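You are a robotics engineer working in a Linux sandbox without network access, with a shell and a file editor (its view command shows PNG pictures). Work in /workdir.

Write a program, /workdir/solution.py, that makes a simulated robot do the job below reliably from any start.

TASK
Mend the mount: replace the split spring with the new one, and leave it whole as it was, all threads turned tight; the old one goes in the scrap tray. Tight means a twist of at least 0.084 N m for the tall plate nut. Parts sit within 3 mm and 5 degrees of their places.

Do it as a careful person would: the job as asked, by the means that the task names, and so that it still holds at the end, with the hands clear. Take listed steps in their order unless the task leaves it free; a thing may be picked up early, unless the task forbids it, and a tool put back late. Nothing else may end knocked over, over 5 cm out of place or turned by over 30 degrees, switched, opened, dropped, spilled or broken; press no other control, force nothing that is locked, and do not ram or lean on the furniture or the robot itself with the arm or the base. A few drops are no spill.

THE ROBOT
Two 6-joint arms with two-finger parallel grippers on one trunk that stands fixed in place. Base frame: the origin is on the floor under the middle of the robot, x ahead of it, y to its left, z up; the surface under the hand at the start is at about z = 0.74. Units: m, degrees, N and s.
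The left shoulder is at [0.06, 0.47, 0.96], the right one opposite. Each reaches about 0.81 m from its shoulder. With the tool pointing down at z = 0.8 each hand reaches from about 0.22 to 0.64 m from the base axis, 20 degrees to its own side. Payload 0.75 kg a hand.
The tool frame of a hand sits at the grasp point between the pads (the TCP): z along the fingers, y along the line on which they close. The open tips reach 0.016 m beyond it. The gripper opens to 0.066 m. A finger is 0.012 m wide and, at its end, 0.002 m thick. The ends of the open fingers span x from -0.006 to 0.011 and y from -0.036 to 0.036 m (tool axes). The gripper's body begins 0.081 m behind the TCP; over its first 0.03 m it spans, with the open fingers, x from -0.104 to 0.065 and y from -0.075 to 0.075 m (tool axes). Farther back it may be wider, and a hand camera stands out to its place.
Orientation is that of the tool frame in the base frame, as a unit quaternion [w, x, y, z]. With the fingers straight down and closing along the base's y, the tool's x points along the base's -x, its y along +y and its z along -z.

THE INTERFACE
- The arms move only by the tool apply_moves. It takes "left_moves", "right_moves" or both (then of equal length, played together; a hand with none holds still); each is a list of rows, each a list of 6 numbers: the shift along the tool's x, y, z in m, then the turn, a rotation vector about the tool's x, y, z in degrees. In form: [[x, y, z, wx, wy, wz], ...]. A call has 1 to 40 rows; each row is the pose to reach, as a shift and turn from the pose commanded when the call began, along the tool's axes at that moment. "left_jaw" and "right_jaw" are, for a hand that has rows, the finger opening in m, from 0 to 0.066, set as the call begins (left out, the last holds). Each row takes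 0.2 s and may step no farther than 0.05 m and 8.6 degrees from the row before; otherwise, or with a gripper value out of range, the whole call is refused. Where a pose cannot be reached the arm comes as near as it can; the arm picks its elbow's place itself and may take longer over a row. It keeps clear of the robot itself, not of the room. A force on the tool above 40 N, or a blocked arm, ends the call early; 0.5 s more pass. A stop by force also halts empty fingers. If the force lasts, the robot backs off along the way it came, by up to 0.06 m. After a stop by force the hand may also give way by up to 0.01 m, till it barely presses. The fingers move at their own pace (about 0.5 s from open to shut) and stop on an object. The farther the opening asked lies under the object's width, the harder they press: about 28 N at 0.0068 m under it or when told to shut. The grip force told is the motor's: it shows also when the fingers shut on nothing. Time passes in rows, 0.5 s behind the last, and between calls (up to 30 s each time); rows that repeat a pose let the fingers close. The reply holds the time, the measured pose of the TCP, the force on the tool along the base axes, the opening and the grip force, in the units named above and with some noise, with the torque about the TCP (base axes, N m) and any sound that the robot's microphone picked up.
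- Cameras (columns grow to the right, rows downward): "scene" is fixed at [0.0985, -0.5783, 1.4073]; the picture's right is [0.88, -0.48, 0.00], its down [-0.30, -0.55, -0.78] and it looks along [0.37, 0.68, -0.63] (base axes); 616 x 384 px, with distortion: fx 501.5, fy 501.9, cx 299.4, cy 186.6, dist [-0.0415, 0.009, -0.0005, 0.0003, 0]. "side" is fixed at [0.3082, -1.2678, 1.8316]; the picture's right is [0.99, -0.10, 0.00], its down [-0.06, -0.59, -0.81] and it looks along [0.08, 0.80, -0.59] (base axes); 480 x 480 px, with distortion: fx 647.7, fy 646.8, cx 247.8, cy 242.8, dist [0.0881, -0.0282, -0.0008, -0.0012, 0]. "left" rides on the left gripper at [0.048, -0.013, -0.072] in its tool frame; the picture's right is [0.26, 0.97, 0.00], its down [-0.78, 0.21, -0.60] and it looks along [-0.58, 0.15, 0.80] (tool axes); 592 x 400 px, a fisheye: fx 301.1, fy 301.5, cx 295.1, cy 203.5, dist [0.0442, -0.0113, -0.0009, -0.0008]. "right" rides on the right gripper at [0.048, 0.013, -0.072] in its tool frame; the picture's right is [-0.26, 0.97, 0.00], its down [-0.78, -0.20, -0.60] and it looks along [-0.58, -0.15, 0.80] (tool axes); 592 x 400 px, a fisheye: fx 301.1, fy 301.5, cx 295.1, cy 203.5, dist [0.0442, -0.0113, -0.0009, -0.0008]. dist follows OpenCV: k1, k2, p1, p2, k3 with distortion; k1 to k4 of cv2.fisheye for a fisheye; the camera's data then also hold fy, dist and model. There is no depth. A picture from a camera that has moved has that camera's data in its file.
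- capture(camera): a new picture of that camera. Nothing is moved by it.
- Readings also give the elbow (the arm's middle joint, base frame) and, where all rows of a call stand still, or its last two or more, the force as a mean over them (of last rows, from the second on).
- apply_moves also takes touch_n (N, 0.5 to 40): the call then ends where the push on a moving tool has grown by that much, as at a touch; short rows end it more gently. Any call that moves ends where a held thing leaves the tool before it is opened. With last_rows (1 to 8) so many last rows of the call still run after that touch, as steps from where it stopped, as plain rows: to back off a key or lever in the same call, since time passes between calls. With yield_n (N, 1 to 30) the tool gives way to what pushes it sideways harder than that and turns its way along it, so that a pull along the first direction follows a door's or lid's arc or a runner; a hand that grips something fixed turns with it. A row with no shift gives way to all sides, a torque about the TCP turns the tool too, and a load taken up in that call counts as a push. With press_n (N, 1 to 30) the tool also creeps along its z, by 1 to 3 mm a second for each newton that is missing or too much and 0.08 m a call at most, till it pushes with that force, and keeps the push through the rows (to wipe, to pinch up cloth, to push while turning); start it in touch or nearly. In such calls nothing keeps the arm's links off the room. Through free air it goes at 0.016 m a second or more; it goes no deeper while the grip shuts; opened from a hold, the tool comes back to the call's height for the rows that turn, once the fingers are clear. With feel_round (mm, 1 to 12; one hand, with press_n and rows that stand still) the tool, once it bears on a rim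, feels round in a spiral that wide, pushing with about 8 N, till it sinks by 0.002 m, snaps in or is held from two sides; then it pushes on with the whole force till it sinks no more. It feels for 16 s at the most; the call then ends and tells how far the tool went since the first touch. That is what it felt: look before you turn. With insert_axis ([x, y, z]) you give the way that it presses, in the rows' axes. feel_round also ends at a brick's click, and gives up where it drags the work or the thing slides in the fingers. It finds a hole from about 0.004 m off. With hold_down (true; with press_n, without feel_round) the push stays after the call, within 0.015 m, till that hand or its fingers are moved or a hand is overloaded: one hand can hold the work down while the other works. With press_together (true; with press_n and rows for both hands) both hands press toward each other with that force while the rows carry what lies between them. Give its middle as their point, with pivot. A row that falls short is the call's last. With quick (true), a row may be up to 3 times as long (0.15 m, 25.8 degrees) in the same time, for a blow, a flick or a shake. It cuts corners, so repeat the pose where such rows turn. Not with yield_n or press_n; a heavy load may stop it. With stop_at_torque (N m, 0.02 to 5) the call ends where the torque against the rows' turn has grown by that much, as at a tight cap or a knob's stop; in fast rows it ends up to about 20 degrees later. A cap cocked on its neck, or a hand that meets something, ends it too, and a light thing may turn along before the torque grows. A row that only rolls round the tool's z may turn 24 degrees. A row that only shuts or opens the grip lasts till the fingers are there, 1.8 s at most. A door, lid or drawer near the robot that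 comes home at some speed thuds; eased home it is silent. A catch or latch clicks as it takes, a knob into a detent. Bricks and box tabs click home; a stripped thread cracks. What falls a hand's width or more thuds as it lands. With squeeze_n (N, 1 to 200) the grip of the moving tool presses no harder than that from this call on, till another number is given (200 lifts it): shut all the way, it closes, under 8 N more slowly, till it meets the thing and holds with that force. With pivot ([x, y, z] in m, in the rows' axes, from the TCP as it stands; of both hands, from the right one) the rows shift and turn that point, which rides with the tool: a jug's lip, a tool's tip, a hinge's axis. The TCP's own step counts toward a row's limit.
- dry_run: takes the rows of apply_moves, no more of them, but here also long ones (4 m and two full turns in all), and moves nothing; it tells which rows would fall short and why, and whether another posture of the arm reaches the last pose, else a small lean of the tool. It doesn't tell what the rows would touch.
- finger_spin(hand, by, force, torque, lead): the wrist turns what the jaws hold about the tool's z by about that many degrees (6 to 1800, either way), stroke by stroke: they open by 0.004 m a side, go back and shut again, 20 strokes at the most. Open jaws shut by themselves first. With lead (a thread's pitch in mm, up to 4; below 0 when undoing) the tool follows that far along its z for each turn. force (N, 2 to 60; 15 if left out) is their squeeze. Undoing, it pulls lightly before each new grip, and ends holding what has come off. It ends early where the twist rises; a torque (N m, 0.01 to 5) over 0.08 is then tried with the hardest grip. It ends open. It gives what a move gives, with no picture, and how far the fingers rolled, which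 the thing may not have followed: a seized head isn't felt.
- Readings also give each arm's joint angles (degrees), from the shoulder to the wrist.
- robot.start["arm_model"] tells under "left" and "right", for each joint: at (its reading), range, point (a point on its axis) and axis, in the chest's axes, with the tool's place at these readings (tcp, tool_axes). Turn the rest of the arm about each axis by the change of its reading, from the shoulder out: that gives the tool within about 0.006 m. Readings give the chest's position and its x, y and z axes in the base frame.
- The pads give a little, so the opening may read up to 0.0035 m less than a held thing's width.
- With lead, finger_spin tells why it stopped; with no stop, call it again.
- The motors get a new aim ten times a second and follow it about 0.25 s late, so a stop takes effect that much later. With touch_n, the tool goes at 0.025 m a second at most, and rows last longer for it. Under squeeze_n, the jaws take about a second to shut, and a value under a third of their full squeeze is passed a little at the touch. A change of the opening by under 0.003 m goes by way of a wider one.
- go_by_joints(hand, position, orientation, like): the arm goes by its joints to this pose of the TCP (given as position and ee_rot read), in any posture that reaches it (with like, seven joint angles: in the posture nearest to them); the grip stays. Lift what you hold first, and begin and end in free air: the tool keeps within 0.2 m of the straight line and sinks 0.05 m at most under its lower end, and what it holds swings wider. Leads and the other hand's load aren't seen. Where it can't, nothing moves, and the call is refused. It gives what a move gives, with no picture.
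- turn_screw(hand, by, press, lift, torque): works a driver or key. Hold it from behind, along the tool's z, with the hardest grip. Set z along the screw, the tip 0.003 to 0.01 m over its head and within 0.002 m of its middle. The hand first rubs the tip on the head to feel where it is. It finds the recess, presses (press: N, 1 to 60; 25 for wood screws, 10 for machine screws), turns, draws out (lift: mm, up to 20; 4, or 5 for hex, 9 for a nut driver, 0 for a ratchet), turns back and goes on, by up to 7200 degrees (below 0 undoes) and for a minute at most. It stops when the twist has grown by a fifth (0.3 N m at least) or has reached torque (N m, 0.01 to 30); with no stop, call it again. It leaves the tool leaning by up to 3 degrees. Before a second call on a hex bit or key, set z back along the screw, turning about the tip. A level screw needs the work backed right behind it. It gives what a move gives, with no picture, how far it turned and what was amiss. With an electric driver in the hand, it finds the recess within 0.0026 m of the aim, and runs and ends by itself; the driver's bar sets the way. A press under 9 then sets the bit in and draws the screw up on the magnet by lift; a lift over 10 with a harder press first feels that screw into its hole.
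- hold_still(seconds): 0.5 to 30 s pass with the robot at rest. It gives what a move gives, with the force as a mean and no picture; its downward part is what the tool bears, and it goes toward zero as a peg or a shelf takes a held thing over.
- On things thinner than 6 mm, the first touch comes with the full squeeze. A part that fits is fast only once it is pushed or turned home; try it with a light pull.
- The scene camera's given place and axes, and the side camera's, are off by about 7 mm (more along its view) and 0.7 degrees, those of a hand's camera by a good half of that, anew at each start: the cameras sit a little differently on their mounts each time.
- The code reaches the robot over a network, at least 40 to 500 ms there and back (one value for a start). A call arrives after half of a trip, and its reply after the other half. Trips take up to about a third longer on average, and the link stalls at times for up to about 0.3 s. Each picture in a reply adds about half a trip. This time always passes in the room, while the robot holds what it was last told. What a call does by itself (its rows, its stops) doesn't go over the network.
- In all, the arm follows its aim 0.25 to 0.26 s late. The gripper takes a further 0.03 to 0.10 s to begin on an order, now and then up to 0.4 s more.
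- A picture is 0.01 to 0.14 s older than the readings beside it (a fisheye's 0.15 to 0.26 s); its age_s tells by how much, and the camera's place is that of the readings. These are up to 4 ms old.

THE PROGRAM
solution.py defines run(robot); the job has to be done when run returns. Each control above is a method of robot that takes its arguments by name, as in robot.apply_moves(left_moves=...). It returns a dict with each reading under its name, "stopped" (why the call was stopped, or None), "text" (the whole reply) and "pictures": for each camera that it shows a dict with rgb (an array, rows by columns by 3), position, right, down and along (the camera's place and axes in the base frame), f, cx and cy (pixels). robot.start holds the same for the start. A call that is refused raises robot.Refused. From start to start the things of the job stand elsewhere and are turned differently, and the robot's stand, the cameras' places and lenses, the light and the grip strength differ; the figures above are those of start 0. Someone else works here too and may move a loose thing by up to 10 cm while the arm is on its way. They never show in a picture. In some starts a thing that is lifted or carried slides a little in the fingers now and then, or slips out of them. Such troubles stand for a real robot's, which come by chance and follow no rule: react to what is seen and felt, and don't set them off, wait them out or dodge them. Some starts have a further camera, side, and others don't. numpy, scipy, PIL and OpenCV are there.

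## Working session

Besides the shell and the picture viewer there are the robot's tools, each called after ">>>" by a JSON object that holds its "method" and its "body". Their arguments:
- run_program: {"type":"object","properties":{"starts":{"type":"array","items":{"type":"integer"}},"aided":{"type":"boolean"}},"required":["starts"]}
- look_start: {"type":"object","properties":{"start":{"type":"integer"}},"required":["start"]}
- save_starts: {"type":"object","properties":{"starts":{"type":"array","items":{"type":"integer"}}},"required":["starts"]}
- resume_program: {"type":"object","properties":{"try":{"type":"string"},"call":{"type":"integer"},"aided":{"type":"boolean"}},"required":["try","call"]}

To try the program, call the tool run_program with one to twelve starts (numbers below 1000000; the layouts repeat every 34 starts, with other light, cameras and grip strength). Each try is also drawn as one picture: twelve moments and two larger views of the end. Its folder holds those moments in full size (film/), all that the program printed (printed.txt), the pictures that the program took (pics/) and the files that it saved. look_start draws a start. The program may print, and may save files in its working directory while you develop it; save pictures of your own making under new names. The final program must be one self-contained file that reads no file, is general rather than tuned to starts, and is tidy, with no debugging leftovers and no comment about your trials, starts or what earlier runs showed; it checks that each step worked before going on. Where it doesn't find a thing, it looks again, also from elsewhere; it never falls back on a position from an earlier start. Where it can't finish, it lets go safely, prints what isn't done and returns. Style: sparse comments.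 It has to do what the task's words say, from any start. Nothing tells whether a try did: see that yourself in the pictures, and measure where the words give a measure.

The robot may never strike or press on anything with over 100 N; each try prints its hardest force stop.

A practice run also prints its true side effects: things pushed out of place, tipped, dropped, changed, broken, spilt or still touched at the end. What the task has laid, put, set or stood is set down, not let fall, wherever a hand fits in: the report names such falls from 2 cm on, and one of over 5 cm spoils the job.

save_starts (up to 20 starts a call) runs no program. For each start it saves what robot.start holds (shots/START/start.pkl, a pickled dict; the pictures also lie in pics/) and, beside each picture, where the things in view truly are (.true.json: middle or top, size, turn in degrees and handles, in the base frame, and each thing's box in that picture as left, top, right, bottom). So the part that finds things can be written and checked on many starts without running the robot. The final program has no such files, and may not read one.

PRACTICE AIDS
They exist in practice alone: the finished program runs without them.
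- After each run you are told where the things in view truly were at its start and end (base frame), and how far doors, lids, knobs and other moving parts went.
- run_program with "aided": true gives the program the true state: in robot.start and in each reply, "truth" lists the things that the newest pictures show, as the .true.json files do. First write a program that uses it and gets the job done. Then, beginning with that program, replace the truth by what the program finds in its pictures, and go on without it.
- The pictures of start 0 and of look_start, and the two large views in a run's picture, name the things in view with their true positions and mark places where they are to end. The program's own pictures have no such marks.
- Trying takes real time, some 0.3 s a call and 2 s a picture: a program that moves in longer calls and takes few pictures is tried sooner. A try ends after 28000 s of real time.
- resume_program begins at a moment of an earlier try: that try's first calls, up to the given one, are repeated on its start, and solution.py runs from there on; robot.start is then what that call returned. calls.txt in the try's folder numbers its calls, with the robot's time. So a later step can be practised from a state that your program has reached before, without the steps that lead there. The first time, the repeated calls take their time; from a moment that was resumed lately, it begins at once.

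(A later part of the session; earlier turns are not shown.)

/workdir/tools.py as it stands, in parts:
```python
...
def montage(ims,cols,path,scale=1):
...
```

```bash
cd /workdir && cat src/d_arm.py src/e_job.py
```

```text
# ---------------------------------------------------------------- one arm

JOINTS = [0, 1, 3, 4, 5, 6]
PLAY = np.array([0.33, 1.7, 0.7, 0.3, 0.45, 0.3])      # what a joint's command gains before it overcomes friction
JITTER = np.array([0.03, 0.05, 0.1, 0.1, 0.1, 0.1])
SAG = np.array([0.0, 1.2, 0.5, 0.0, 0.0, 0.0])
STRETCH = 600.0                                        # shoulder to wrist, with the elbow still a little bent


class Arm:
    """Moves a hand to poses in the world, allowing for friction and for the errors of its readings."""

    def __init__(self, robot, side):
        self.robot, self.side = robot, side
        model, chest = robot.start['arm_model'][side], np.array(robot.start['chest position'])
        self.zero = np.array(model['at'])[JOINTS]
        self.points = (np.array(model['point'])[JOINTS] + chest) * 1e3
        self.axes = np.array(model['axis'])[JOINTS]
        self.axes /= norm(self.axes)[:, None]
        self.first = pose((np.array(model['tcp']) + chest) * 1e3,
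                          Rotation.from_matrix(np.transpose(model['tool_axes'])).as_matrix())
        self.signs = np.r_[np.ones(5), np.sign(self.axes[5] @ self.first[:3, 2])]
        self.axes, self.zero = self.axes * self.signs[:, None], self.zero * self.signs
        self.hand_length = norm(self.first[:3, 3] - self.points[4])
        self.note(robot.start)
        self.command, self.taken = self.q - SAG, PLAY / 2
        self.eye, self.held, self.grip = None, None, None
        self.pairs, self.heading, self.anchor = [], np.eye(3), (np.eye(4), np.eye(4))

    def forward(self, q):
        """The tool's pose by the readings at these joint angles, and its rates per degree."""
        T, points, axes = np.eye(4), [], []
        for point, axis, angle in zip(self.points, self.axes, q - self.zero):
            points.append(carry(T, point))
            axes.append(T[:3, :3] @ axis)
            R = rot(axis * angle)
            T = T @ pose(point - R @ point, R)
        T = T @ self.first
        return T, np.hstack([np.radians(np.cross(axes, T[:3, 3] - points)), axes]).T

    def solve(self, target, q):
        weight = np.array([1, 1, 1, 0.7, 0.7, 0.7])
        for _ in range(20):
            T, J = self.forward(q)
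            A, error = J * weight[:, None], gap(T, target) * weight
            step = np.linalg.solve(A.T @ A + 1e-4 * np.eye(6), A.T @ error)
            if q[2] + step[2] < 16:
                step = np.linalg.lstsq(A * [1, 1, 0, 1, 1, 1], error, rcond=None)[0]
                step[2] = 16 - q[2]
            q = q + step * min(1.0, 15 / (abs(step).max() + 1e-9))
            if abs(step).max() < 0.005:
                break
        return q

    def note(self, reply):
        """Take in the readings of a reply."""
        self.reply = reply
        w, x, y, z = reply[self.side + '_ee_rot']
        self.reading = pose(np.array(reply[self.side + '_position']) * 1e3, Rotation.from_quat([x, y, z, w]).as_matrix())
        self.opening = reply[self.side + '_gripper_width'] * 1e3
        q = np.array(reply[self.side + '_joint angles'])[JOINTS] * self.signs
        T, J = self.forward(q)
        weight = 1 / np.array([0.1, 0.1, 0.1, 0.06, 0.06, 0.06])
        A = J * weight[:, None]
        self.q = q + np.linalg.solve(A.T @ A + np.eye(6) / 0.05 ** 2, A.T @ (gap(T, self.reading) * weight))

    def to_world(self, T):
        read, seen = self.anchor
        return pose(seen[:3, 3] + self.heading @ (T[:3, 3] - read[:3, 3]), seen[:3, :3] @ read[:3, :3].T @ T[:3, :3])

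    def to_reading(self, T):
        read, seen = self.anchor
        return pose(read[:3, 3] + self.heading.T @ (T[:3, 3] - seen[:3, 3]), read[:3, :3] @ seen[:3, :3].T @ T[:3, :3])

    @property
    def tool(self):
        return self.to_world(self.reading)

    def seen_at(self, tool, by_mount=True):
        """Tie the readings to the pose that a picture has shown."""
        self.anchor = (self.reading, tool)
        if by_mount and all(norm(tool[:2, 3] - b) > 30 for _, b in self.pairs):
            self.pairs.append((self.reading[:2, 3], tool[:2, 3]))
        if self.pairs:
            read, seen = (np.array(side) @ [1, 1j] for side in zip(*self.pairs))
            turn = np.vdot(read - read.mean(), seen - seen.mean())
            turn += 3000 * np.exp(1j * np.radians(yaw_of(tool @ inv(self.reading))))
            self.heading = rot(UP * np.degrees(np.angle(turn)))

    def stretch(self, tool):
        """How far the wrist would be from the shoulder."""
        return norm(carry(self.to_reading(tool), (0, 0, -self.hand_length)) - self.points[1])

    def send(self, commands, jaw=None, **options):
        """Play joint commands, a row each. Returns why the arm stopped, if it did."""
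        if jaw is not None:
            options[self.side + '_jaw'] = jaw / 1e3
        for k in range(0, len(commands), 40):
            origin = inv(self.forward(self.command)[0])
            steps = [origin @ self.forward(c)[0] for c in commands[k:k + 40]]
            rows = [np.r_[T[:3, 3] / 1e3, rotvec(T[:3, :3])].tolist() for T in steps]
            self.note(self.robot.apply_moves(**{self.side + '_moves': rows}, **options))
            for c in commands[k:k + 40]:
                self.command, self.taken = c, np.clip(self.taken + c - self.command, 0, PLAY)
            if self.reply['stopped']:
                self.guess_command()
                return self.reply['stopped']

    def guess_command(self):
        self.command = self.q - SAG + self.taken - PLAY / 2

    def move(self, *targets, pace=25.0, **options):
        """Go through the targets along straight lines, by pace mm a row."""
        T, q, taken, commands = self.tool, self.q, self.taken, []
        base = self.command - self.q - self.taken
        for target in targets:
            way = gap(T, target)
            n = int(max(norm(way[:3]) / pace, norm(way[3:]) / 5.5)) + 1
            for k in range(1, n + 1):
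                aim = self.solve(self.to_reading(nudged(T, way * k / n)), q)
                q, taken = aim, np.clip(taken + 6 * (aim - q), 0, PLAY)
                commands.append(base + q + taken)
            T = target
        return self.send(commands, **options)

    def trim(self, target, **options):
        """One small step to the target, by those joints that will follow it most surely."""
        weight = np.array([1, 1, 0.6, 0.3, 0.3, 0.5])
        A = self.forward(self.q)[1] * weight[:, None]
        error = gap(self.reading, self.to_reading(target)) * weight
        choices = []
        for used in np.ndindex(*[2] * 6):
            step = np.linalg.lstsq(A * used, error, rcond=None)[0] * used
            play = np.where(step > 0, PLAY - self.taken, -self.taken) * used
            doubt = norm(A.T) * (JITTER * used + 0.25 * abs(play) + 0.05 * abs(step))
            choices.append((norm(A @ step - error) ** 2 + norm(doubt) ** 2, step, play))
        _, step, play = min(choices, key=lambda c: c[0])
        n = int(norm(error[:3]) / 4) + 1
        before, taken = self.q, self.taken
        stopped = self.send([self.command + 0.9 * play + step * (k + 1) / n for k in range(n)], **options)
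        went = self.q - before
        self.taken = np.where(abs(went) > 0.08, (went > 0) * PLAY, np.clip(taken + 0.9 * play + step, 0, PLAY))
        return stopped

    def settle(self, target, across=0.7, height=1.3, tries=6):
        """Trim till the tool lies that near to the target."""
        for _ in range(tries):
            error = gap(self.tool, target)
            if norm(error[:2]) < across and abs(error[2]) < height and norm(error[3:]) < 3:
                return True
            self.trim(target)
        return False

    def roll_for(self, target):
        """The last joint's angle at this pose."""
        turn = yaw_of(inv(self.tool) @ target)
        return wrap(self.solve(self.to_reading(target), self.q + np.eye(6)[5] * turn)[5])

    def resync(self):
        """Make the commanded pose known again; the hand must be in free air."""
        T = self.forward(self.command)[0]
        x, y, z, w = Rotation.from_matrix(T[:3, :3]).as_quat()
        self.note(self.robot.go_by_joints(hand=self.side, position=(T[:3, 3] / 1e3).tolist(), orientation=[w, x, y, z],
                                          like=self.reply[self.side + '_joint angles']))
        self.taken = np.clip(self.command - self.q + SAG + PLAY / 2, 0, PLAY)

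    def roll(self, angle, pace=23.0, **options):
        """Set the fingers, then turn the last joint alone; clockwise from above is positive."""
        n = int(np.ceil(abs(angle) / pace))
        return self.send([self.command + np.eye(6)[5] * a for a in np.linspace(0, angle, n + 1)], **options)

    def jaws(self, opening, rows=1, **options):
        self.send([self.command] * rows, jaw=opening, **options)

    def view(self):
        picture = self.robot.capture(camera=self.side)['pictures'][self.side]
        if self.held:
            self.held.pose = self.tool @ self.grip
        return View(picture, self.tool, self.eye, self.opening)


# ---------------------------------------------------------------- the job

ON_STUD = [1e-3, 1e-3, 0.3, 1e-3, 1e-3, 10]
ON_STUDS = [0.7, 0.7, 0.1, 1e-3, 1e-3, 1]
LOOSE = [3, 3, 1e-3, 1e-3, 1e-3, 6]


def good(score, least=25, share=0.5):
    return score[0] >= least and score[0] >= share * score[1]


class Job:
    def __init__(self, robot):
        self.robot = robot
        self.left, self.right = Arm(robot, 'left'), Arm(robot, 'right')
        self.board, self.mount = make_board(), make_mount()
        self.old = make_sheet('split spring', 'steel', 123, 58, flat(0, 0, RAIL_TOP, 90))
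        self.plates = [make_sheet('plate', 'steel', 58, 24, flat(0, y, RAIL_TOP + SHEET)) for y in (-46, 46)]
        self.nuts = [make_nut(flat(x, y, RAIL_TOP + 2 * SHEET)) for x, y in STUDS]
        self.parts = {self.old: ON_STUDS, **{p: ON_STUDS for p in self.plates}, **{n: ON_STUD for n in self.nuts}}

    @property
    def bodies(self):
        return [self.board, self.mount, *self.parts]

    def find_mount(self, arm, view):
        """Look for the mount anywhere on the table, and tie the arm's readings to it."""
        fits = []
        for place in view.likely_places(self.mount, (450, 0), 320, 750.0, 3):
            for turn in (0, 180):
                view.tool = inv(place @ flat(0, 0, 0, turn)) @ arm.reading
                score = view.fit(self.bodies, dict.fromkeys(self.bodies[1:]), [40, 40, 40, 8, 8, 8], arm.held,
                                 (16, 14, 10, 6, 4, 3, 3))
                if good(score[self.mount], 150, 0.58):
                    fits.append((score[self.mount][0], view.tool))
        if fits:
            arm.pairs = []
            arm.seen_at(max(fits, key=lambda f: f[0])[1])
        return bool(fits)

    def look(self, arm):
        """Take a picture, and correct the arm's pose and that of the parts in view."""
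        view = arm.view()
        before = {b: b.pose for b in self.parts}
        slack = {self.mount: None, **{b: s for b, s in self.parts.items() if b is not arm.held}}
        score = view.fit(self.bodies, slack, [5, 5, 5, 1.5, 1.5, 1.5], arm.held)
        for b in before:
            if b is not arm.held and not good(score[b], 15):
                b.pose = before[b]
        if good(score[self.mount], 60):
            arm.seen_at(view.tool)
        return view, score
```

```bash
cd /workdir && cat dbg.py dev.py common.py exp1.py mk.sh load.py tools.py
```

```text
def overlay(view, bodies, wanted=None, k=2):
    im = cv2.resize(view.rgb.astype(np.uint8), None, fx=k, fy=k, interpolation=cv2.INTER_CUBIC)
    owner, points, uv, normals, contrast = view.outline(bodies, wanted or [b for b in bodies if b.name != 'board'])
    if len(uv):
        off, found = view.edge_offsets(uv, normals, contrast, 3)
        for u, o, f in zip(uv, off, found):
            cv2.circle(im, tuple(((u + .5) * k - .5).round().astype(int).tolist()), 1, (0, 255, 255) if f > .5 and abs(o) < .9 else (255, 0, 255), -1)
    return im
import pickle, time
np.set_printoptions(suppress=True, linewidth=220, precision=2)
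LOG = []
CUR = {}
class Spy:
    def __init__(s, robot): s.r = robot; s.start = robot.start; s.Refused = robot.Refused; s.n = 0
    def __getattr__(s, name):
        f = getattr(s.r, name)
        def g(**kw):
            r = f(**kw); s.n += 1
            LOG.append(('call', s.n, name, kw, {k: v for k, v in r.items() if k != 'pictures' or name == 'capture'}))
            if name != 'capture':
                extra = [l for l in r['text'].split('\n') if not l.startswith(('left_', 'right_', 'chest', 'time_s')) and 'joints allow' not in l]
                if extra or r['stopped']: print('   #%d %s t=%s stopped=%s | %s' % (s.n, name, r.get('time_s'), r['stopped'], ' / '.join(extra)))
            return r
        return g
def wrap_method(cls, name):
    def deco(f):
        old = getattr(cls, name)
        setattr(cls, name, lambda self, *a, **k: f(old, self, *a, **k))
    return deco
@wrap_method(Arm, 'send')
def _(old, arm, commands, **k):
    c0, q0, t0 = arm.command, arm.q, arm.taken
    r = old(arm, commands, **k)
    LOG.append(('send', arm.robot.n, arm.side, c0, q0, t0, np.array(commands), arm.q, arm.taken, r, k, arm.held.name if arm.held else None))
    return r
@wrap_method(Arm, 'trim')
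def _(old, arm, target, **k):
    e0 = gap(target, arm.tool); c0, q0 = arm.command, arm.q
    r = old(arm, target, **k)
    if CUR.get('verbose'): print('  #%d trim' % arm.robot.n, e0[:3], '->', gap(target, arm.tool), 'dc', arm.command - c0, 'dq', arm.q - q0)
    return r
@wrap_method(Job, 'look')
def _(old, job, arm, *a, **k):
    T = arm.tool; t0 = time.process_time()
    r = old(job, arm, *a, **k); view, score = r
    print('  #%d look' % job.robot.n, arm.side, 'at', view.tool[:3, 3], 'corr', gap(T, view.tool), ' '.join('%d/%d' % s for s in score.values()), '%.1fs' % (time.process_time() - t0))
    LOG.append(('look', job.robot.n, arm.side, T, view.tool, arm.eye, arm.opening, [(b.name, b.pose) for b in job.parts], arm.grip))
    cv2.imwrite('look_%03d.jpg' % job.robot.n, overlay(view, job.bodies)[..., ::-1])
    return r
STARTS = {0: [0.3075, 0.1739, 1.0794, 0.2695, -0.104, 1.0837], 1: [0.3587, 0.2122, 1.0124, 0.2586, -0.1285, 1.0969], 2: [0.3036, 0.1818, 1.0687, 0.3422, -0.0811, 1.0302], 3: [0.2659, 0.1144, 1.0789, 0.3388, -0.0974, 1.0328], 4: [0.2722, 0.0965, 1.0754, 0.3378, -0.0985, 0.9707], 5: [0.3229, 0.1432, 0.9924, 0.3272, -0.1316, 1.0204], 6: [0.3201, 0.1487, 1.0129, 0.2691, -0.105, 1.0673], 7: [0.2997, 0.1877, 1.0957, 0.2771, -0.0778, 1.0586], 8: [0.2636, 0.1199, 1.0686, 0.3792, -0.1721, 0.9989], 9: [0.3295, 0.1262, 1.0269, 0.3355, -0.1075, 1.0218], 10: [0.3109, 0.1672, 1.0612, 0.2733, -0.0921, 1.0542], 11: [0.2668, 0.1122, 1.0631, 0.2672, -0.1088, 1.0638], 12: [0.3134, 0.1639, 1.0791, 0.3897, -0.1451, 0.9698], 13: [0.3631, 0.2064, 1.0154, 0.3437, -0.0766, 1.036], 14: [0.3031, 0.1817, 1.0714, 0.2712, -0.0986, 1.062], 15: [0.3619, 0.2075, 1.0181, 0.3825, -0.1637, 0.9708], 16: [0.3195, 0.15, 1.0325, 0.2705, -0.1004, 1.077], 17: [0.3082, 0.1741, 1.0959, 0.3228,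 -0.1438, 1.059], 18: [0.271, 0.1002, 1.0828, 0.3329, -0.1164, 1.0421], 19: [0.3605, 0.2106, 1.0456, 0.2619, -0.1202, 1.0877], 20: [0.4183, 0.2886, 1.0449, 0.3468, -0.0618, 1.0114], 21: [0.3665, 0.1998, 1.0065, 0.3293, -0.1254, 1.0021], 22: [0.3315, 0.1206, 0.9984, 0.3153, -0.1594, 1.0423], 23: [0.2944, 0.1956, 1.1012, 0.3918, -0.1404, 0.9706], 24: [0.3096, 0.1697, 1.0554, 0.2711, -0.0984, 1.0724], 25: [0.3856, 0.285, 1.0608, 0.3509, -0.0231, 0.9693], 26: [0.3113, 0.1668, 1.0494, 0.3428, -0.0815, 1.01], 27: [0.3938, 0.2042, 1.0102, 0.347, -0.0627, 1.0356], 28: [0.3274, 0.1323, 1.0291, 0.3975, -0.1231, 0.97], 29: [0.3325, 0.1174, 1.0202, 0.3279, -0.1301, 1.0559], 30: [0.3102, 0.1701, 1.0956, 0.3765, -0.179, 0.9989], 31: [0.3518, 0.2251, 1.0399, 0.3457, -0.0663, 1.0163], 32: [0.3862, 0.1569, 0.9708, 0.3847, -0.1598, 0.9714], 33: [0.3754, 0.2719, 1.0608, 0.3485, -0.0538, 1.0064]}
def start_id(robot):
    p = np.r_[robot.start['left_position'], robot.start['right_position']]
    return min(STARTS, key=lambda k: norm(p - STARTS[k]))
def run(robot):
    try: experiment(Spy(robot))
    finally: pickle.dump((LOG, {k: v for k, v in robot.start.items()}), open('log.pkl', 'wb'))
def boot(job):
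    for arm in (job.left, job.right):
        pic = job.robot.start['pictures'][arm.side]
        arm.eye, ok = find_eye(pic, arm.side)
        f = job.find_mount(arm, View(pic, arm.reading, arm.eye, arm.opening))
        if not f: print(arm.side, 'eye', ok, 'found', f, arm.tool[:3, 3])
        arm.resync()
def st(arm, G, tag):
    r = arm.reply; s = arm.side
    print('#%d' % arm.robot.n, tag, gap(G, arm.tool)[:3], 'q6 %.1f lag %.1f' % (arm.q[5], arm.command[5] - arm.q[5]), 'open %.1f' % arm.opening, r[s + '_gripper_force'], r[s + '_force'], r[s + '_ft_torque'][2])
def nut_pose(arm, centre, lean=None, yaw=0):
    """tool pose with the axis through the nut's middle"""
    out = (centre - arm.to_world(pose(arm.points[1]))[:3, 3]) * [1, 1, 0]; out /= norm(out)
    for a in (np.arange(0, 20, .5) if lean is None else [lean]):
        G = pose(centre, rot(np.cross(out, UP) * a) @ rot(UP * yaw) @ DOWN) @ pose((0, 0, -14))
        if arm.stretch(G) < 597: break
    return G, a
def rolled(arm, G):
    return G @ flat(0, 0, 0, yaw_of(inv(G) @ arm.tool))
def experiment(robot):
    job = Job(robot); boot(job); sid = start_id(robot)
    L, R = job.left, job.right
    L.move(pose((-120, 230, 260), DOWN))
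    arm = R; nut = job.nuts[1 if sid in (1, 3) else 0]
    c0 = nut.pose[:3, 3] + [0, 0, 5.5]
    G, lean = nut_pose(arm, c0)
    arm.move(raised(nut_pose(arm, c0 + UP * 70)[0], 0), raised(nut_pose(arm, c0 + UP * 45)[0], 0), jaw=66); job.look(arm)
    G, lean = nut_pose(arm, c0); print('lean', lean)
    arm.move(raised(G, 20), pace=10, jaw=26); job.look(arm)
    arm.trim(raised(G, 10)); arm.trim(raised(G, 3)); arm.settle(G); job.look(arm); arm.settle(G)
    st(arm, G, 'at'); print(arm.q)
    total = 168 + arm.command[5]
    arm.roll(-total, jaw=0); st(arm, G, 'first %d' % total)
    pitch = 1.0
    job.parts[nut] = [1e-3, 1e-3, 2, 1e-3, 1e-3, 20]
    for k in range(16):
        rise = pitch * total / 360
        if total > 2100:
            c, t, z = arm.command, arm.taken, arm.tool[2, 3]
            arm.move(raised(arm.tool, 7), pace=4); st(arm, G, 'pull')
            if arm.tool[2, 3] > z + 2.5: break
            arm.send([c]); arm.taken = t
        a = 300 if total < 1900 else 120 if total < 2200 else 60
        arm.roll(a, jaw=26)
        nut.pose = flat(*c0[:2], 58 + rise, total)
        if k in (2, 4, 6):
            job.look(arm); print('nut', total, nut.pose[2, 3] - 58, yaw_of(nut.pose) - wrap(total))
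        st(arm, raised(G, rise), 'back'); arm.settle(raised(rolled(arm, G), rise), 1.2, 1.3, 3)
        arm.roll(-a, jaw=8); total += a; st(arm, raised(G, rise), 'turn %d' % total)
    arm.held, arm.grip = nut, pose((0, 0, 19.5), DOWN)
    arm.move(raised(arm.tool, 15), pace=5); job.look(arm)
    arm.roll(30); job.look(arm)
    H = raised(rolled(arm, G), 8)
    arm.trim(raised(H, 8)); arm.settle(raised(H, 3)); job.look(arm); arm.settle(raised(H, 3)); st(arm, H, 'hover')
    for k in range(4):
        arm.send([arm.command + np.linalg.solve(arm.forward(arm.q)[1], [0, 0, -3, 0, 0, 0])]); st(arm, H, 'down')
    job.look(arm)
    for k in range(5):
        arm.roll(60); st(arm, H, 'on')
    job.look(arm)
    c, t = arm.command, arm.taken
    arm.move(raised(arm.tool, 7), pace=4); st(arm, H, 'pull'); job.look(arm)
#!/bin/bash
cd /workdir; cat src/*.py dbg.py dev.py "$@" > solution.py; python -c "import ast;ast.parse(open('solution.py').read())"
import sys,pickle,glob; sys.path.insert(0,'/workdir')
exec(''.join(open(f).read() for f in sorted(glob.glob('/workdir/src/*.py'))+['/workdir/dbg.py']))
from tools import *
np.set_printoptions(suppress=True,linewidth=220,precision=2)
class Fake:
    def __init__(s,st): s.start=st
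def getlog(run):
    LOG,st=pickle.load(open(f'/workdir/runs/{run}/log.pkl','rb')); return LOG,st,{l[1]:l for l in LOG if l[0]=='call'}
import json, pickle, numpy as np, cv2
from PIL import Image
def truth(s):
    out={}
    L=[]
    for c in ['side','scene','left','right']:
        try: t=json.load(open(f'shots/{s}/pics/000_{c}.true.json'))
        except Exception: continue
        for th in t['things']:
            key=(th['name'],tuple(th.get('centre',th.get('top'))))
            if key not in out: out[key]=th
    return list(out.values())
def montage(ims,cols,path,scale=1):
    h=max(i.shape[0] for i in ims); w=max(i.shape[1] for i in ims)
    rows=(len(ims)+cols-1)//cols
    M=np.zeros((rows*h,cols*w,3),np.uint8)
    for k,i in enumerate(ims):
        if i.ndim==2: i=np.dstack([i]*3)
        M[(k//cols)*h:(k//cols)*h+i.shape[0],(k%cols)*w:(k%cols)*w+i.shape[1]]=i
    if scale!=1: M=cv2.resize(M,None,fx=scale,fy=scale,interpolation=cv2.INTER_CUBIC if scale>1 else cv2.INTER_AREA)
    Image.fromarray(M).save(path)
def plot(panels,cols,path,w=900,h=200):
    ims=[]; CL=[(0,0,255),(255,0,0),(0,160,0),(200,0,200),(0,170,170),(0,0,0)]
    for title,series in panels:
        im=np.full((h,w,3),255,np.uint8); series=[(np.arange(len(s)),np.array(s)) if np.ndim(s)==1 else (np.array(s[0]),np.array(s[1])) for s in series]
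        x0=min(s[0].min() for s in series); x1=max(s[0].max() for s in series); y0=min(s[1].min() for s in series); y1=max(s[1].max() for s in series)
        f=lambda x,y:np.c_[40+(np.array(x)-x0)/(x1-x0+1e-9)*(w-50),h-10-(np.array(y)-y0)/(y1-y0+1e-9)*(h-25)].astype(np.int32)
        for y in np.linspace(y0,y1,5):
            p=f([x0,x1],[y,y]); cv2.line(im,tuple(p[0].tolist()),tuple(p[1].tolist()),(220,220,220)); cv2.putText(im,'%.2f'%y,(0,int(p[0,1])),0,.35,(0,0,0))
        for (x,y),c in zip(series,CL):
            p=f(x,y)
            if not title.startswith('.'): cv2.polylines(im,[p],False,c)
            for q in p: cv2.circle(im,tuple(q.tolist()),2,c,-1)
        cv2.putText(im,title+'  x %.2f..%.2f'%(x0,x1),(50,12),0,.45,(0,0,0)); ims.append(im)
    montage(ims,cols,path)
```

View /workdir/start0/pics/000_scene.png

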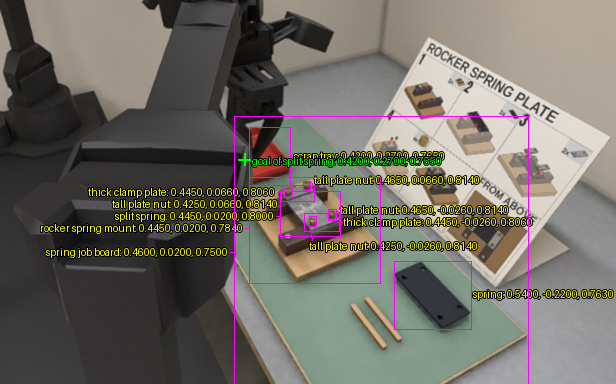

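```bash
cd /workdir && ls runs | tail -12; ls runs/010_start0; cat runs/010_start0/printed.txt | cut -c1-230
```

```text
006_start1
006_start14
007_start0
007_start3
008_start0
008_start3
009_start0
009_start14
010_start0
010_start1
010_start14
010_start3
calls.txt
film
film.png
log.pkl
look_005.jpg
look_007.jpg
look_010.jpg
look_026.jpg
look_032.jpg
look_041.jpg
look_063.jpg
look_065.jpg
look_072.jpg
look_077.jpg
look_083.jpg
look_085.jpg
pics
printed.txt
solution.py
  #5 look right at [-15.7  -53.24 122.2 ] corr [ 3.66 -5.44 -0.63  0.4   0.17 -0.13] 188/219 73/87 8/8 6/11 34/34 52/53 52/52 0/0 0.4s
lean 0.0
  #7 look right at [-20.63 -46.23  95.52] corr [ 0.35 -0.21 -0.28  0.    0.04 -0.09] 168/206 75/80 9/9 7/11 51/52 52/52 51/52 0/0 0.3s
  #10 look right at [-19.48 -46.74  78.64] corr [ 0.35 -0.11  0.32  0.18 -0.03 -0.  ] 134/180 75/75 9/9 5/6 49/49 53/53 52/53 0/0 0.3s
#16 at [-0.08  0.16 -0.46] q6 53.3 lag 0.0 open 25.7 0.1 [5.2, 5.8, 1.1] -0.03
[51.79 54.72 46.01 -1.21 78.28 53.27]
#17 first 221 [1.12 0.75 0.14] q6 -167.4 lag -0.6 open 11.9 28.3 [5.1, 4.8, 3.9] -0.01
#18 back [0.32 1.16 0.83] q6 131.5 lag 0.5 open 26.1 0.1 [-2.5, -4.6, 2.1] 0.0
#19 turn 521 [1.22 0.75 0.43] q6 -167.5 lag -0.5 open 12.2 15.1 [-6.4, -8.3, 0.5] 0.01
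#20 back [ 0.32  0.26 -1.61] q6 131.6 lag 0.4 open 26.4 0.0 [-4.0, -4.3, -0.1] -0.05
#24 turn 821 [ 0.32  0.36 -1.31] q6 -167.6 lag -0.4 open 12.4 15.4 [-9.9, -13.5, 0.1] -0.01
  #26 look right at [-20.48 -45.52  74.77] corr [-0.6  -0.58 -0.17 -0.27  0.19 -0.14] 90/144 27/27 12/17 0/0 47/51 0/0 0/0 0/0 0.2s
nut 821.3072995915676 3.0920816690341795 -0.9345243950822351
#26 back [-0.48  0.48 -5.01] q6 131.7 lag 0.3 open 26.5 0.1 [7.0, 7.3, 0.6] 0.01
#28 turn 1121 [-0.18 -0.13  3.39] q6 -167.4 lag -0.6 open 12.5 15.4 [-4.2, -6.7, -0.9] 0.0
#29 back [-0.18  0.17  1.06] q6 131.6 lag 0.4 open 26.2 0.0 [-1.5, -1.9, -1.0] 0.03
#30 turn 1421 [0.52 0.27 1.86] q6 -167.5 lag -0.5 open 12.4 15.0 [-0.4, -1.3, -0.2] 0.0
  #32 look right at [-20.07 -45.96  79.7 ] corr [ 0.22  0.07  0.63 -0.04 -0.03 -0.04] 97/152 26/26 12/16 0/0 43/48 10/11 0/0 0/0 0.2s
nut 1421.3072995915677 5.219679191028426 -0.35218722527335444
#32 back [-0.07  0.04 -1.75] q6 131.8 lag 0.2 open 26.5 0.1 [3.4, 4.1, -0.5] 0.02
#34 turn 1721 [-0.57 -0.45 -0.25] q6 -167.4 lag -0.6 open 12.5 14.8 [-2.2, -4.3, -0.9] 0.0
#35 back [0.23 0.34 1.32] q6 131.6 lag 0.4 open 26.6 0.1 [-6.1, -7.6, -1.4] -0.02
#39 turn 2021 [ 0.03 -0.06  4.52] q6 -168.3 lag -0.4 open 12.7 15.7 [-1.0, -1.2, 0.8] -0.02
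  #41 look right at [-20.06 -45.83  84.85] corr [-0.09  0.93 -0.05 -0.01  0.12  0.28] 132/209 52/53 12/15 17/18 48/53 39/40 47/52 0/0 0.3s
nut 2021.3072995915677 7.2608677583006624 -1.9737751187344657
#41 back [-0.06  0.17  1.73] q6 -48.7 lag 0.1 open 26.0 0.2 [-1.6, -1.9, 0.5] 0.02
#45 turn 2141 [0.44 1.07 2.33] q6 -168.2 lag -0.5 open 12.4 14.5 [8.9, 12.4, 4.7] -0.03
#46 pull [0.24 0.97 8.05] q6 -168.3 lag -0.3 open 12.4 14.9 [7.9, 9.6, -4.8] -0.03
#48 back [-1.06 -0.02 -0.3 ] q6 -49.0 lag 0.4 open 26.3 0.0 [-3.3, -5.3, -0.8] 0.04
#49 turn 2261 [-0.36  0.68  1.5 ] q6 -168.3 lag -0.4 open 12.6 14.3 [3.1, 1.9, -0.5] 0.0
#50 pull [-1.66 -0.92  8.55] q6 -168.4 lag -0.1 open 12.6 14.1 [-4.0, -4.5, -3.2] 0.0
#52 back [-1.56  0.48  1.17] q6 -109.1 lag 0.5 open 26.4 0.0 [-1.1, -1.9, 0.0] -0.01
#56 turn 2321 [0.14 1.67 1.77] q6 -169.1 lag 0.1 open 12.7 14.6 [-5.8, -6.8, -0.7] 0.01
#57 pull [-0.16  1.47  7.95] q6 -169.2 lag 0.1 open 12.7 15.0 [10.0, 13.3, -1.7] -0.01
#59 back [-0.46 -0.32 -0.6 ] q6 -109.5 lag 0.5 open 26.5 0.0 [-0.7, -0.5, -0.6] 0.0
#60 turn 2381 [-0.86  0.38  2.  ] q6 -168.8 lag -0.2 open 12.4 15.1 [-7.1, -8.6, 0.0] -0.01
#61 pull [-1.87 -1.12 12.25] q6 -169.0 lag 0.2 open 12.4 15.8 [-7.1, -7.8, -1.8] 0.07
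  #63 look right at [-21.98 -49.08  98.36] corr [ 0.49 -0.07  0.01  0.04  0.02  0.18] 120/145 47/47 9/13 9/9 22/23 52/52 0/0 0.3s
  #65 look right at [-22.39 -48.41  97.14] corr [-0.1  -0.03  0.08  0.05 -0.04  0.12] 116/156 57/57 0/0 24/31 15/18 53/53 51/52 0.3s
  #72 look right at [-19.51 -46.08  89.32] corr [ 0.28  0.53 -0.02 -0.13 -0.11 -0.13] 90/133 58/58 0/0 23/31 21/26 53/53 52/52 0.3s
#72 hover [ 0.49 -0.08  3.82] q6 -138.8 lag -0.1 open 12.4 14.9 [-3.9, -3.9, -3.0] 0.02
#73 down [1.1  0.82 4.62] q6 -138.8 lag -0.1 open 12.4 15.0 [4.4, 5.8, -0.8] 0.02
#74 down [1.8  1.92 4.62] q6 -138.8 lag -0.1 open 12.4 15.5 [5.9, 6.8, 1.1] 0.01
#75 down [2.2  2.41 3.32] q6 -138.8 lag -0.0 open 12.4 15.4 [-1.3, -0.8, 0.4] 0.0
#76 down [2.7  3.01 2.62] q6 -138.8 lag -0.0 open 12.4 15.5 [2.5, 3.9, 2.3] 0.01
  #77 look right at [-17.51 -43.43  86.94] corr [-0.21 -0.44 -1.18  0.03  0.22  0.03] 91/126 61/61 0/0 24/31 24/30 53/53 51/52 0.3s
#78 on [ 2.19  1.67 -0.66] q6 -78.9 lag 0.0 open 12.4 15.2 [1.0, 0.0, 0.6] -0.01
#79 on [2.59 1.97 0.04] q6 -18.9 lag 0.1 open 12.4 15.7 [1.9, 2.1, 2.8] -0.02
#80 on [ 2.49  1.67 -0.16] q6 41.0 lag 0.2 open 12.4 15.3 [-1.4, -1.7, 1.2] -0.01
   #81 apply_moves t=148.1 stopped=stopped in row 4 (right hand): the force on the tool passed its limit at 40 N (the readings are from after the stop); the commanded pose is now the measured one | stops so far: 1, the hardest at 
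#81 on [ 0.78  0.48 -2.46] q6 62.8 lag 0.1 open 12.5 16.1 [1.0, 1.7, 0.2] -0.03
   #82 apply_moves t=149.7 stopped=None | stops so far: 1, the hardest at 40 N
#82 on [ 0.78  0.48 -2.86] q6 122.1 lag 0.9 open 12.4 15.4 [5.3, 7.6, 3.6] 0.05
  #83 look right at [-20.07 -45.97  83.77] corr [-0.85 -0.44  1.13 -0.01 -0.29 -0.36] 92/140 29/30 9/11 0/0 11/11 0/0 0/0 0.2s
   #84 apply_moves t=151.7 stopped=None | stops so far: 1, the hardest at 40 N
#84 pull [-0.87 -0.76 -0.23] q6 122.0 lag 0.6 open 12.5 15.6 [4.4, 5.2, -17.1] 0.06
  #85 look right at [-19.97 -46.15  84.71] corr [ 0.91  0.61 -0.56 -0.02  0.01  0.27] 93/141 30/30 10/11 0/0 12/12 0/0 0/0 0.2s
```

```bash
cd /workdir && python -c "
from tools import *
import cv2
ims=[cv2.imread(f'runs/010_start0/look_{k:03d}.jpg')[...,::-1][200:700,250:950] for k in (10,41,63,65,72,77)]
montage(ims,3,'tmp/a.png',0.8)
im=np.array(Image.open('shots/0/pics/000_scene.png').convert('RGB'))[20:300,360:616]
Image.fromarray(cv2.resize(im,None,fx=4,fy=4,interpolation=cv2.INTER_CUBIC)).save('tmp/b.png')
"; ls tmp pics | head -50; cat shots/0/pics/000_side.true.json | head -c 3000
```

```text
pics:

tmp:
a.png
b.png
ba.pkl
fing.pkl
fit0.pkl
j1.py
m1.py
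m_left.png
m_right.png
m_scene.png
s0_left.png
s0_right.png
s0_scene.png
s0_side.png
v1.py
v2.py
{"time_s": 0.0, "things": [{"name": "spring", "centre": [0.54, -0.22, 0.763], "size": [0.123, 0.058, 0.006], "yaw": -90.0, "tilt": 0, "foot_top_z": [0.76, 0.766], "box": [285, 323, 319, 365]}, {"name": "thick clamp plate", "centre": [0.445, 0.066, 0.806], "size": [0.024, 0.058, 0.006], "yaw": -90.0, "tilt": 0, "foot_top_z": [0.803, 0.809], "box": [236, 252, 259, 260]}, {"name": "thick clamp plate", "centre": [0.445, -0.026, 0.806], "size": [0.024, 0.058, 0.006], "yaw": -90.0, "tilt": 0, "foot_top_z": [0.803, 0.809], "box": [240, 274, 263, 283]}, {"name": "tall plate nut", "centre": [0.425, 0.066, 0.814], "size": [0.013, 0.015, 0.011], "yaw": -90.0, "tilt": 0, "foot_top_z": [0.809, 0.82], "box": [237, 250, 243, 257]}, {"name": "tall plate nut", "centre": [0.465, 0.066, 0.814], "size": [0.013, 0.015, 0.011], "yaw": -90.0, "tilt": 0, "foot_top_z": [0.809, 0.82], "box": [253, 249, 258, 256]}, {"name": "tall plate nut", "centre": [0.425, -0.026, 0.814], "size": [0.013, 0.015, 0.011], "yaw": -90.0, "tilt": 0, "foot_top_z": [0.809, 0.82], "box": [240, 273, 246, 280]}, {"name": "tall plate nut", "centre": [0.465, -0.026, 0.814], "size": [0.013, 0.015, 0.011], "yaw": -90.0, "tilt": 0, "foot_top_z": [0.809, 0.82], "box": [257, 271, 263, 279]}, {"name": "split spring", "centre": [0.445, 0.02, 0.8], "size": [0.123, 0.058, 0.006], "yaw": -90.0, "tilt": 0, "foot_top_z": [0.797, 0.803], "box": [236, 258, 263, 285]}, {"name": "scrap", "top": [0.42, 0.27, 0.755], "size": [0.164, 0.144], "yaw": -90.0}, {"name": "scrap tray", "centre": [0.42, 0.27, 0.765], "size": [0.17, 0.15, 0.028], "yaw": -90.0, "tilt": 0, "foot_top_z": [0.751, 0.779], "box": [204, 204, 261, 247]}, {"name": "rocker spring mount",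 "centre": [0.445, 0.02, 0.784], "size": [0.22, 0.17, 0.066], "yaw": -90.0, "tilt": 0, "foot_top_z": [0.751, 0.817], "box": [214, 251, 288, 314]}, {"name": "spring job board", "centre": [0.46, 0.02, 0.75], "size": [0.74, 0.34, 0.02], "yaw": -90.0, "tilt": 0, "foot_top_z": [0.74, 0.76], "box": [185, 204, 352, 403]}]}
```

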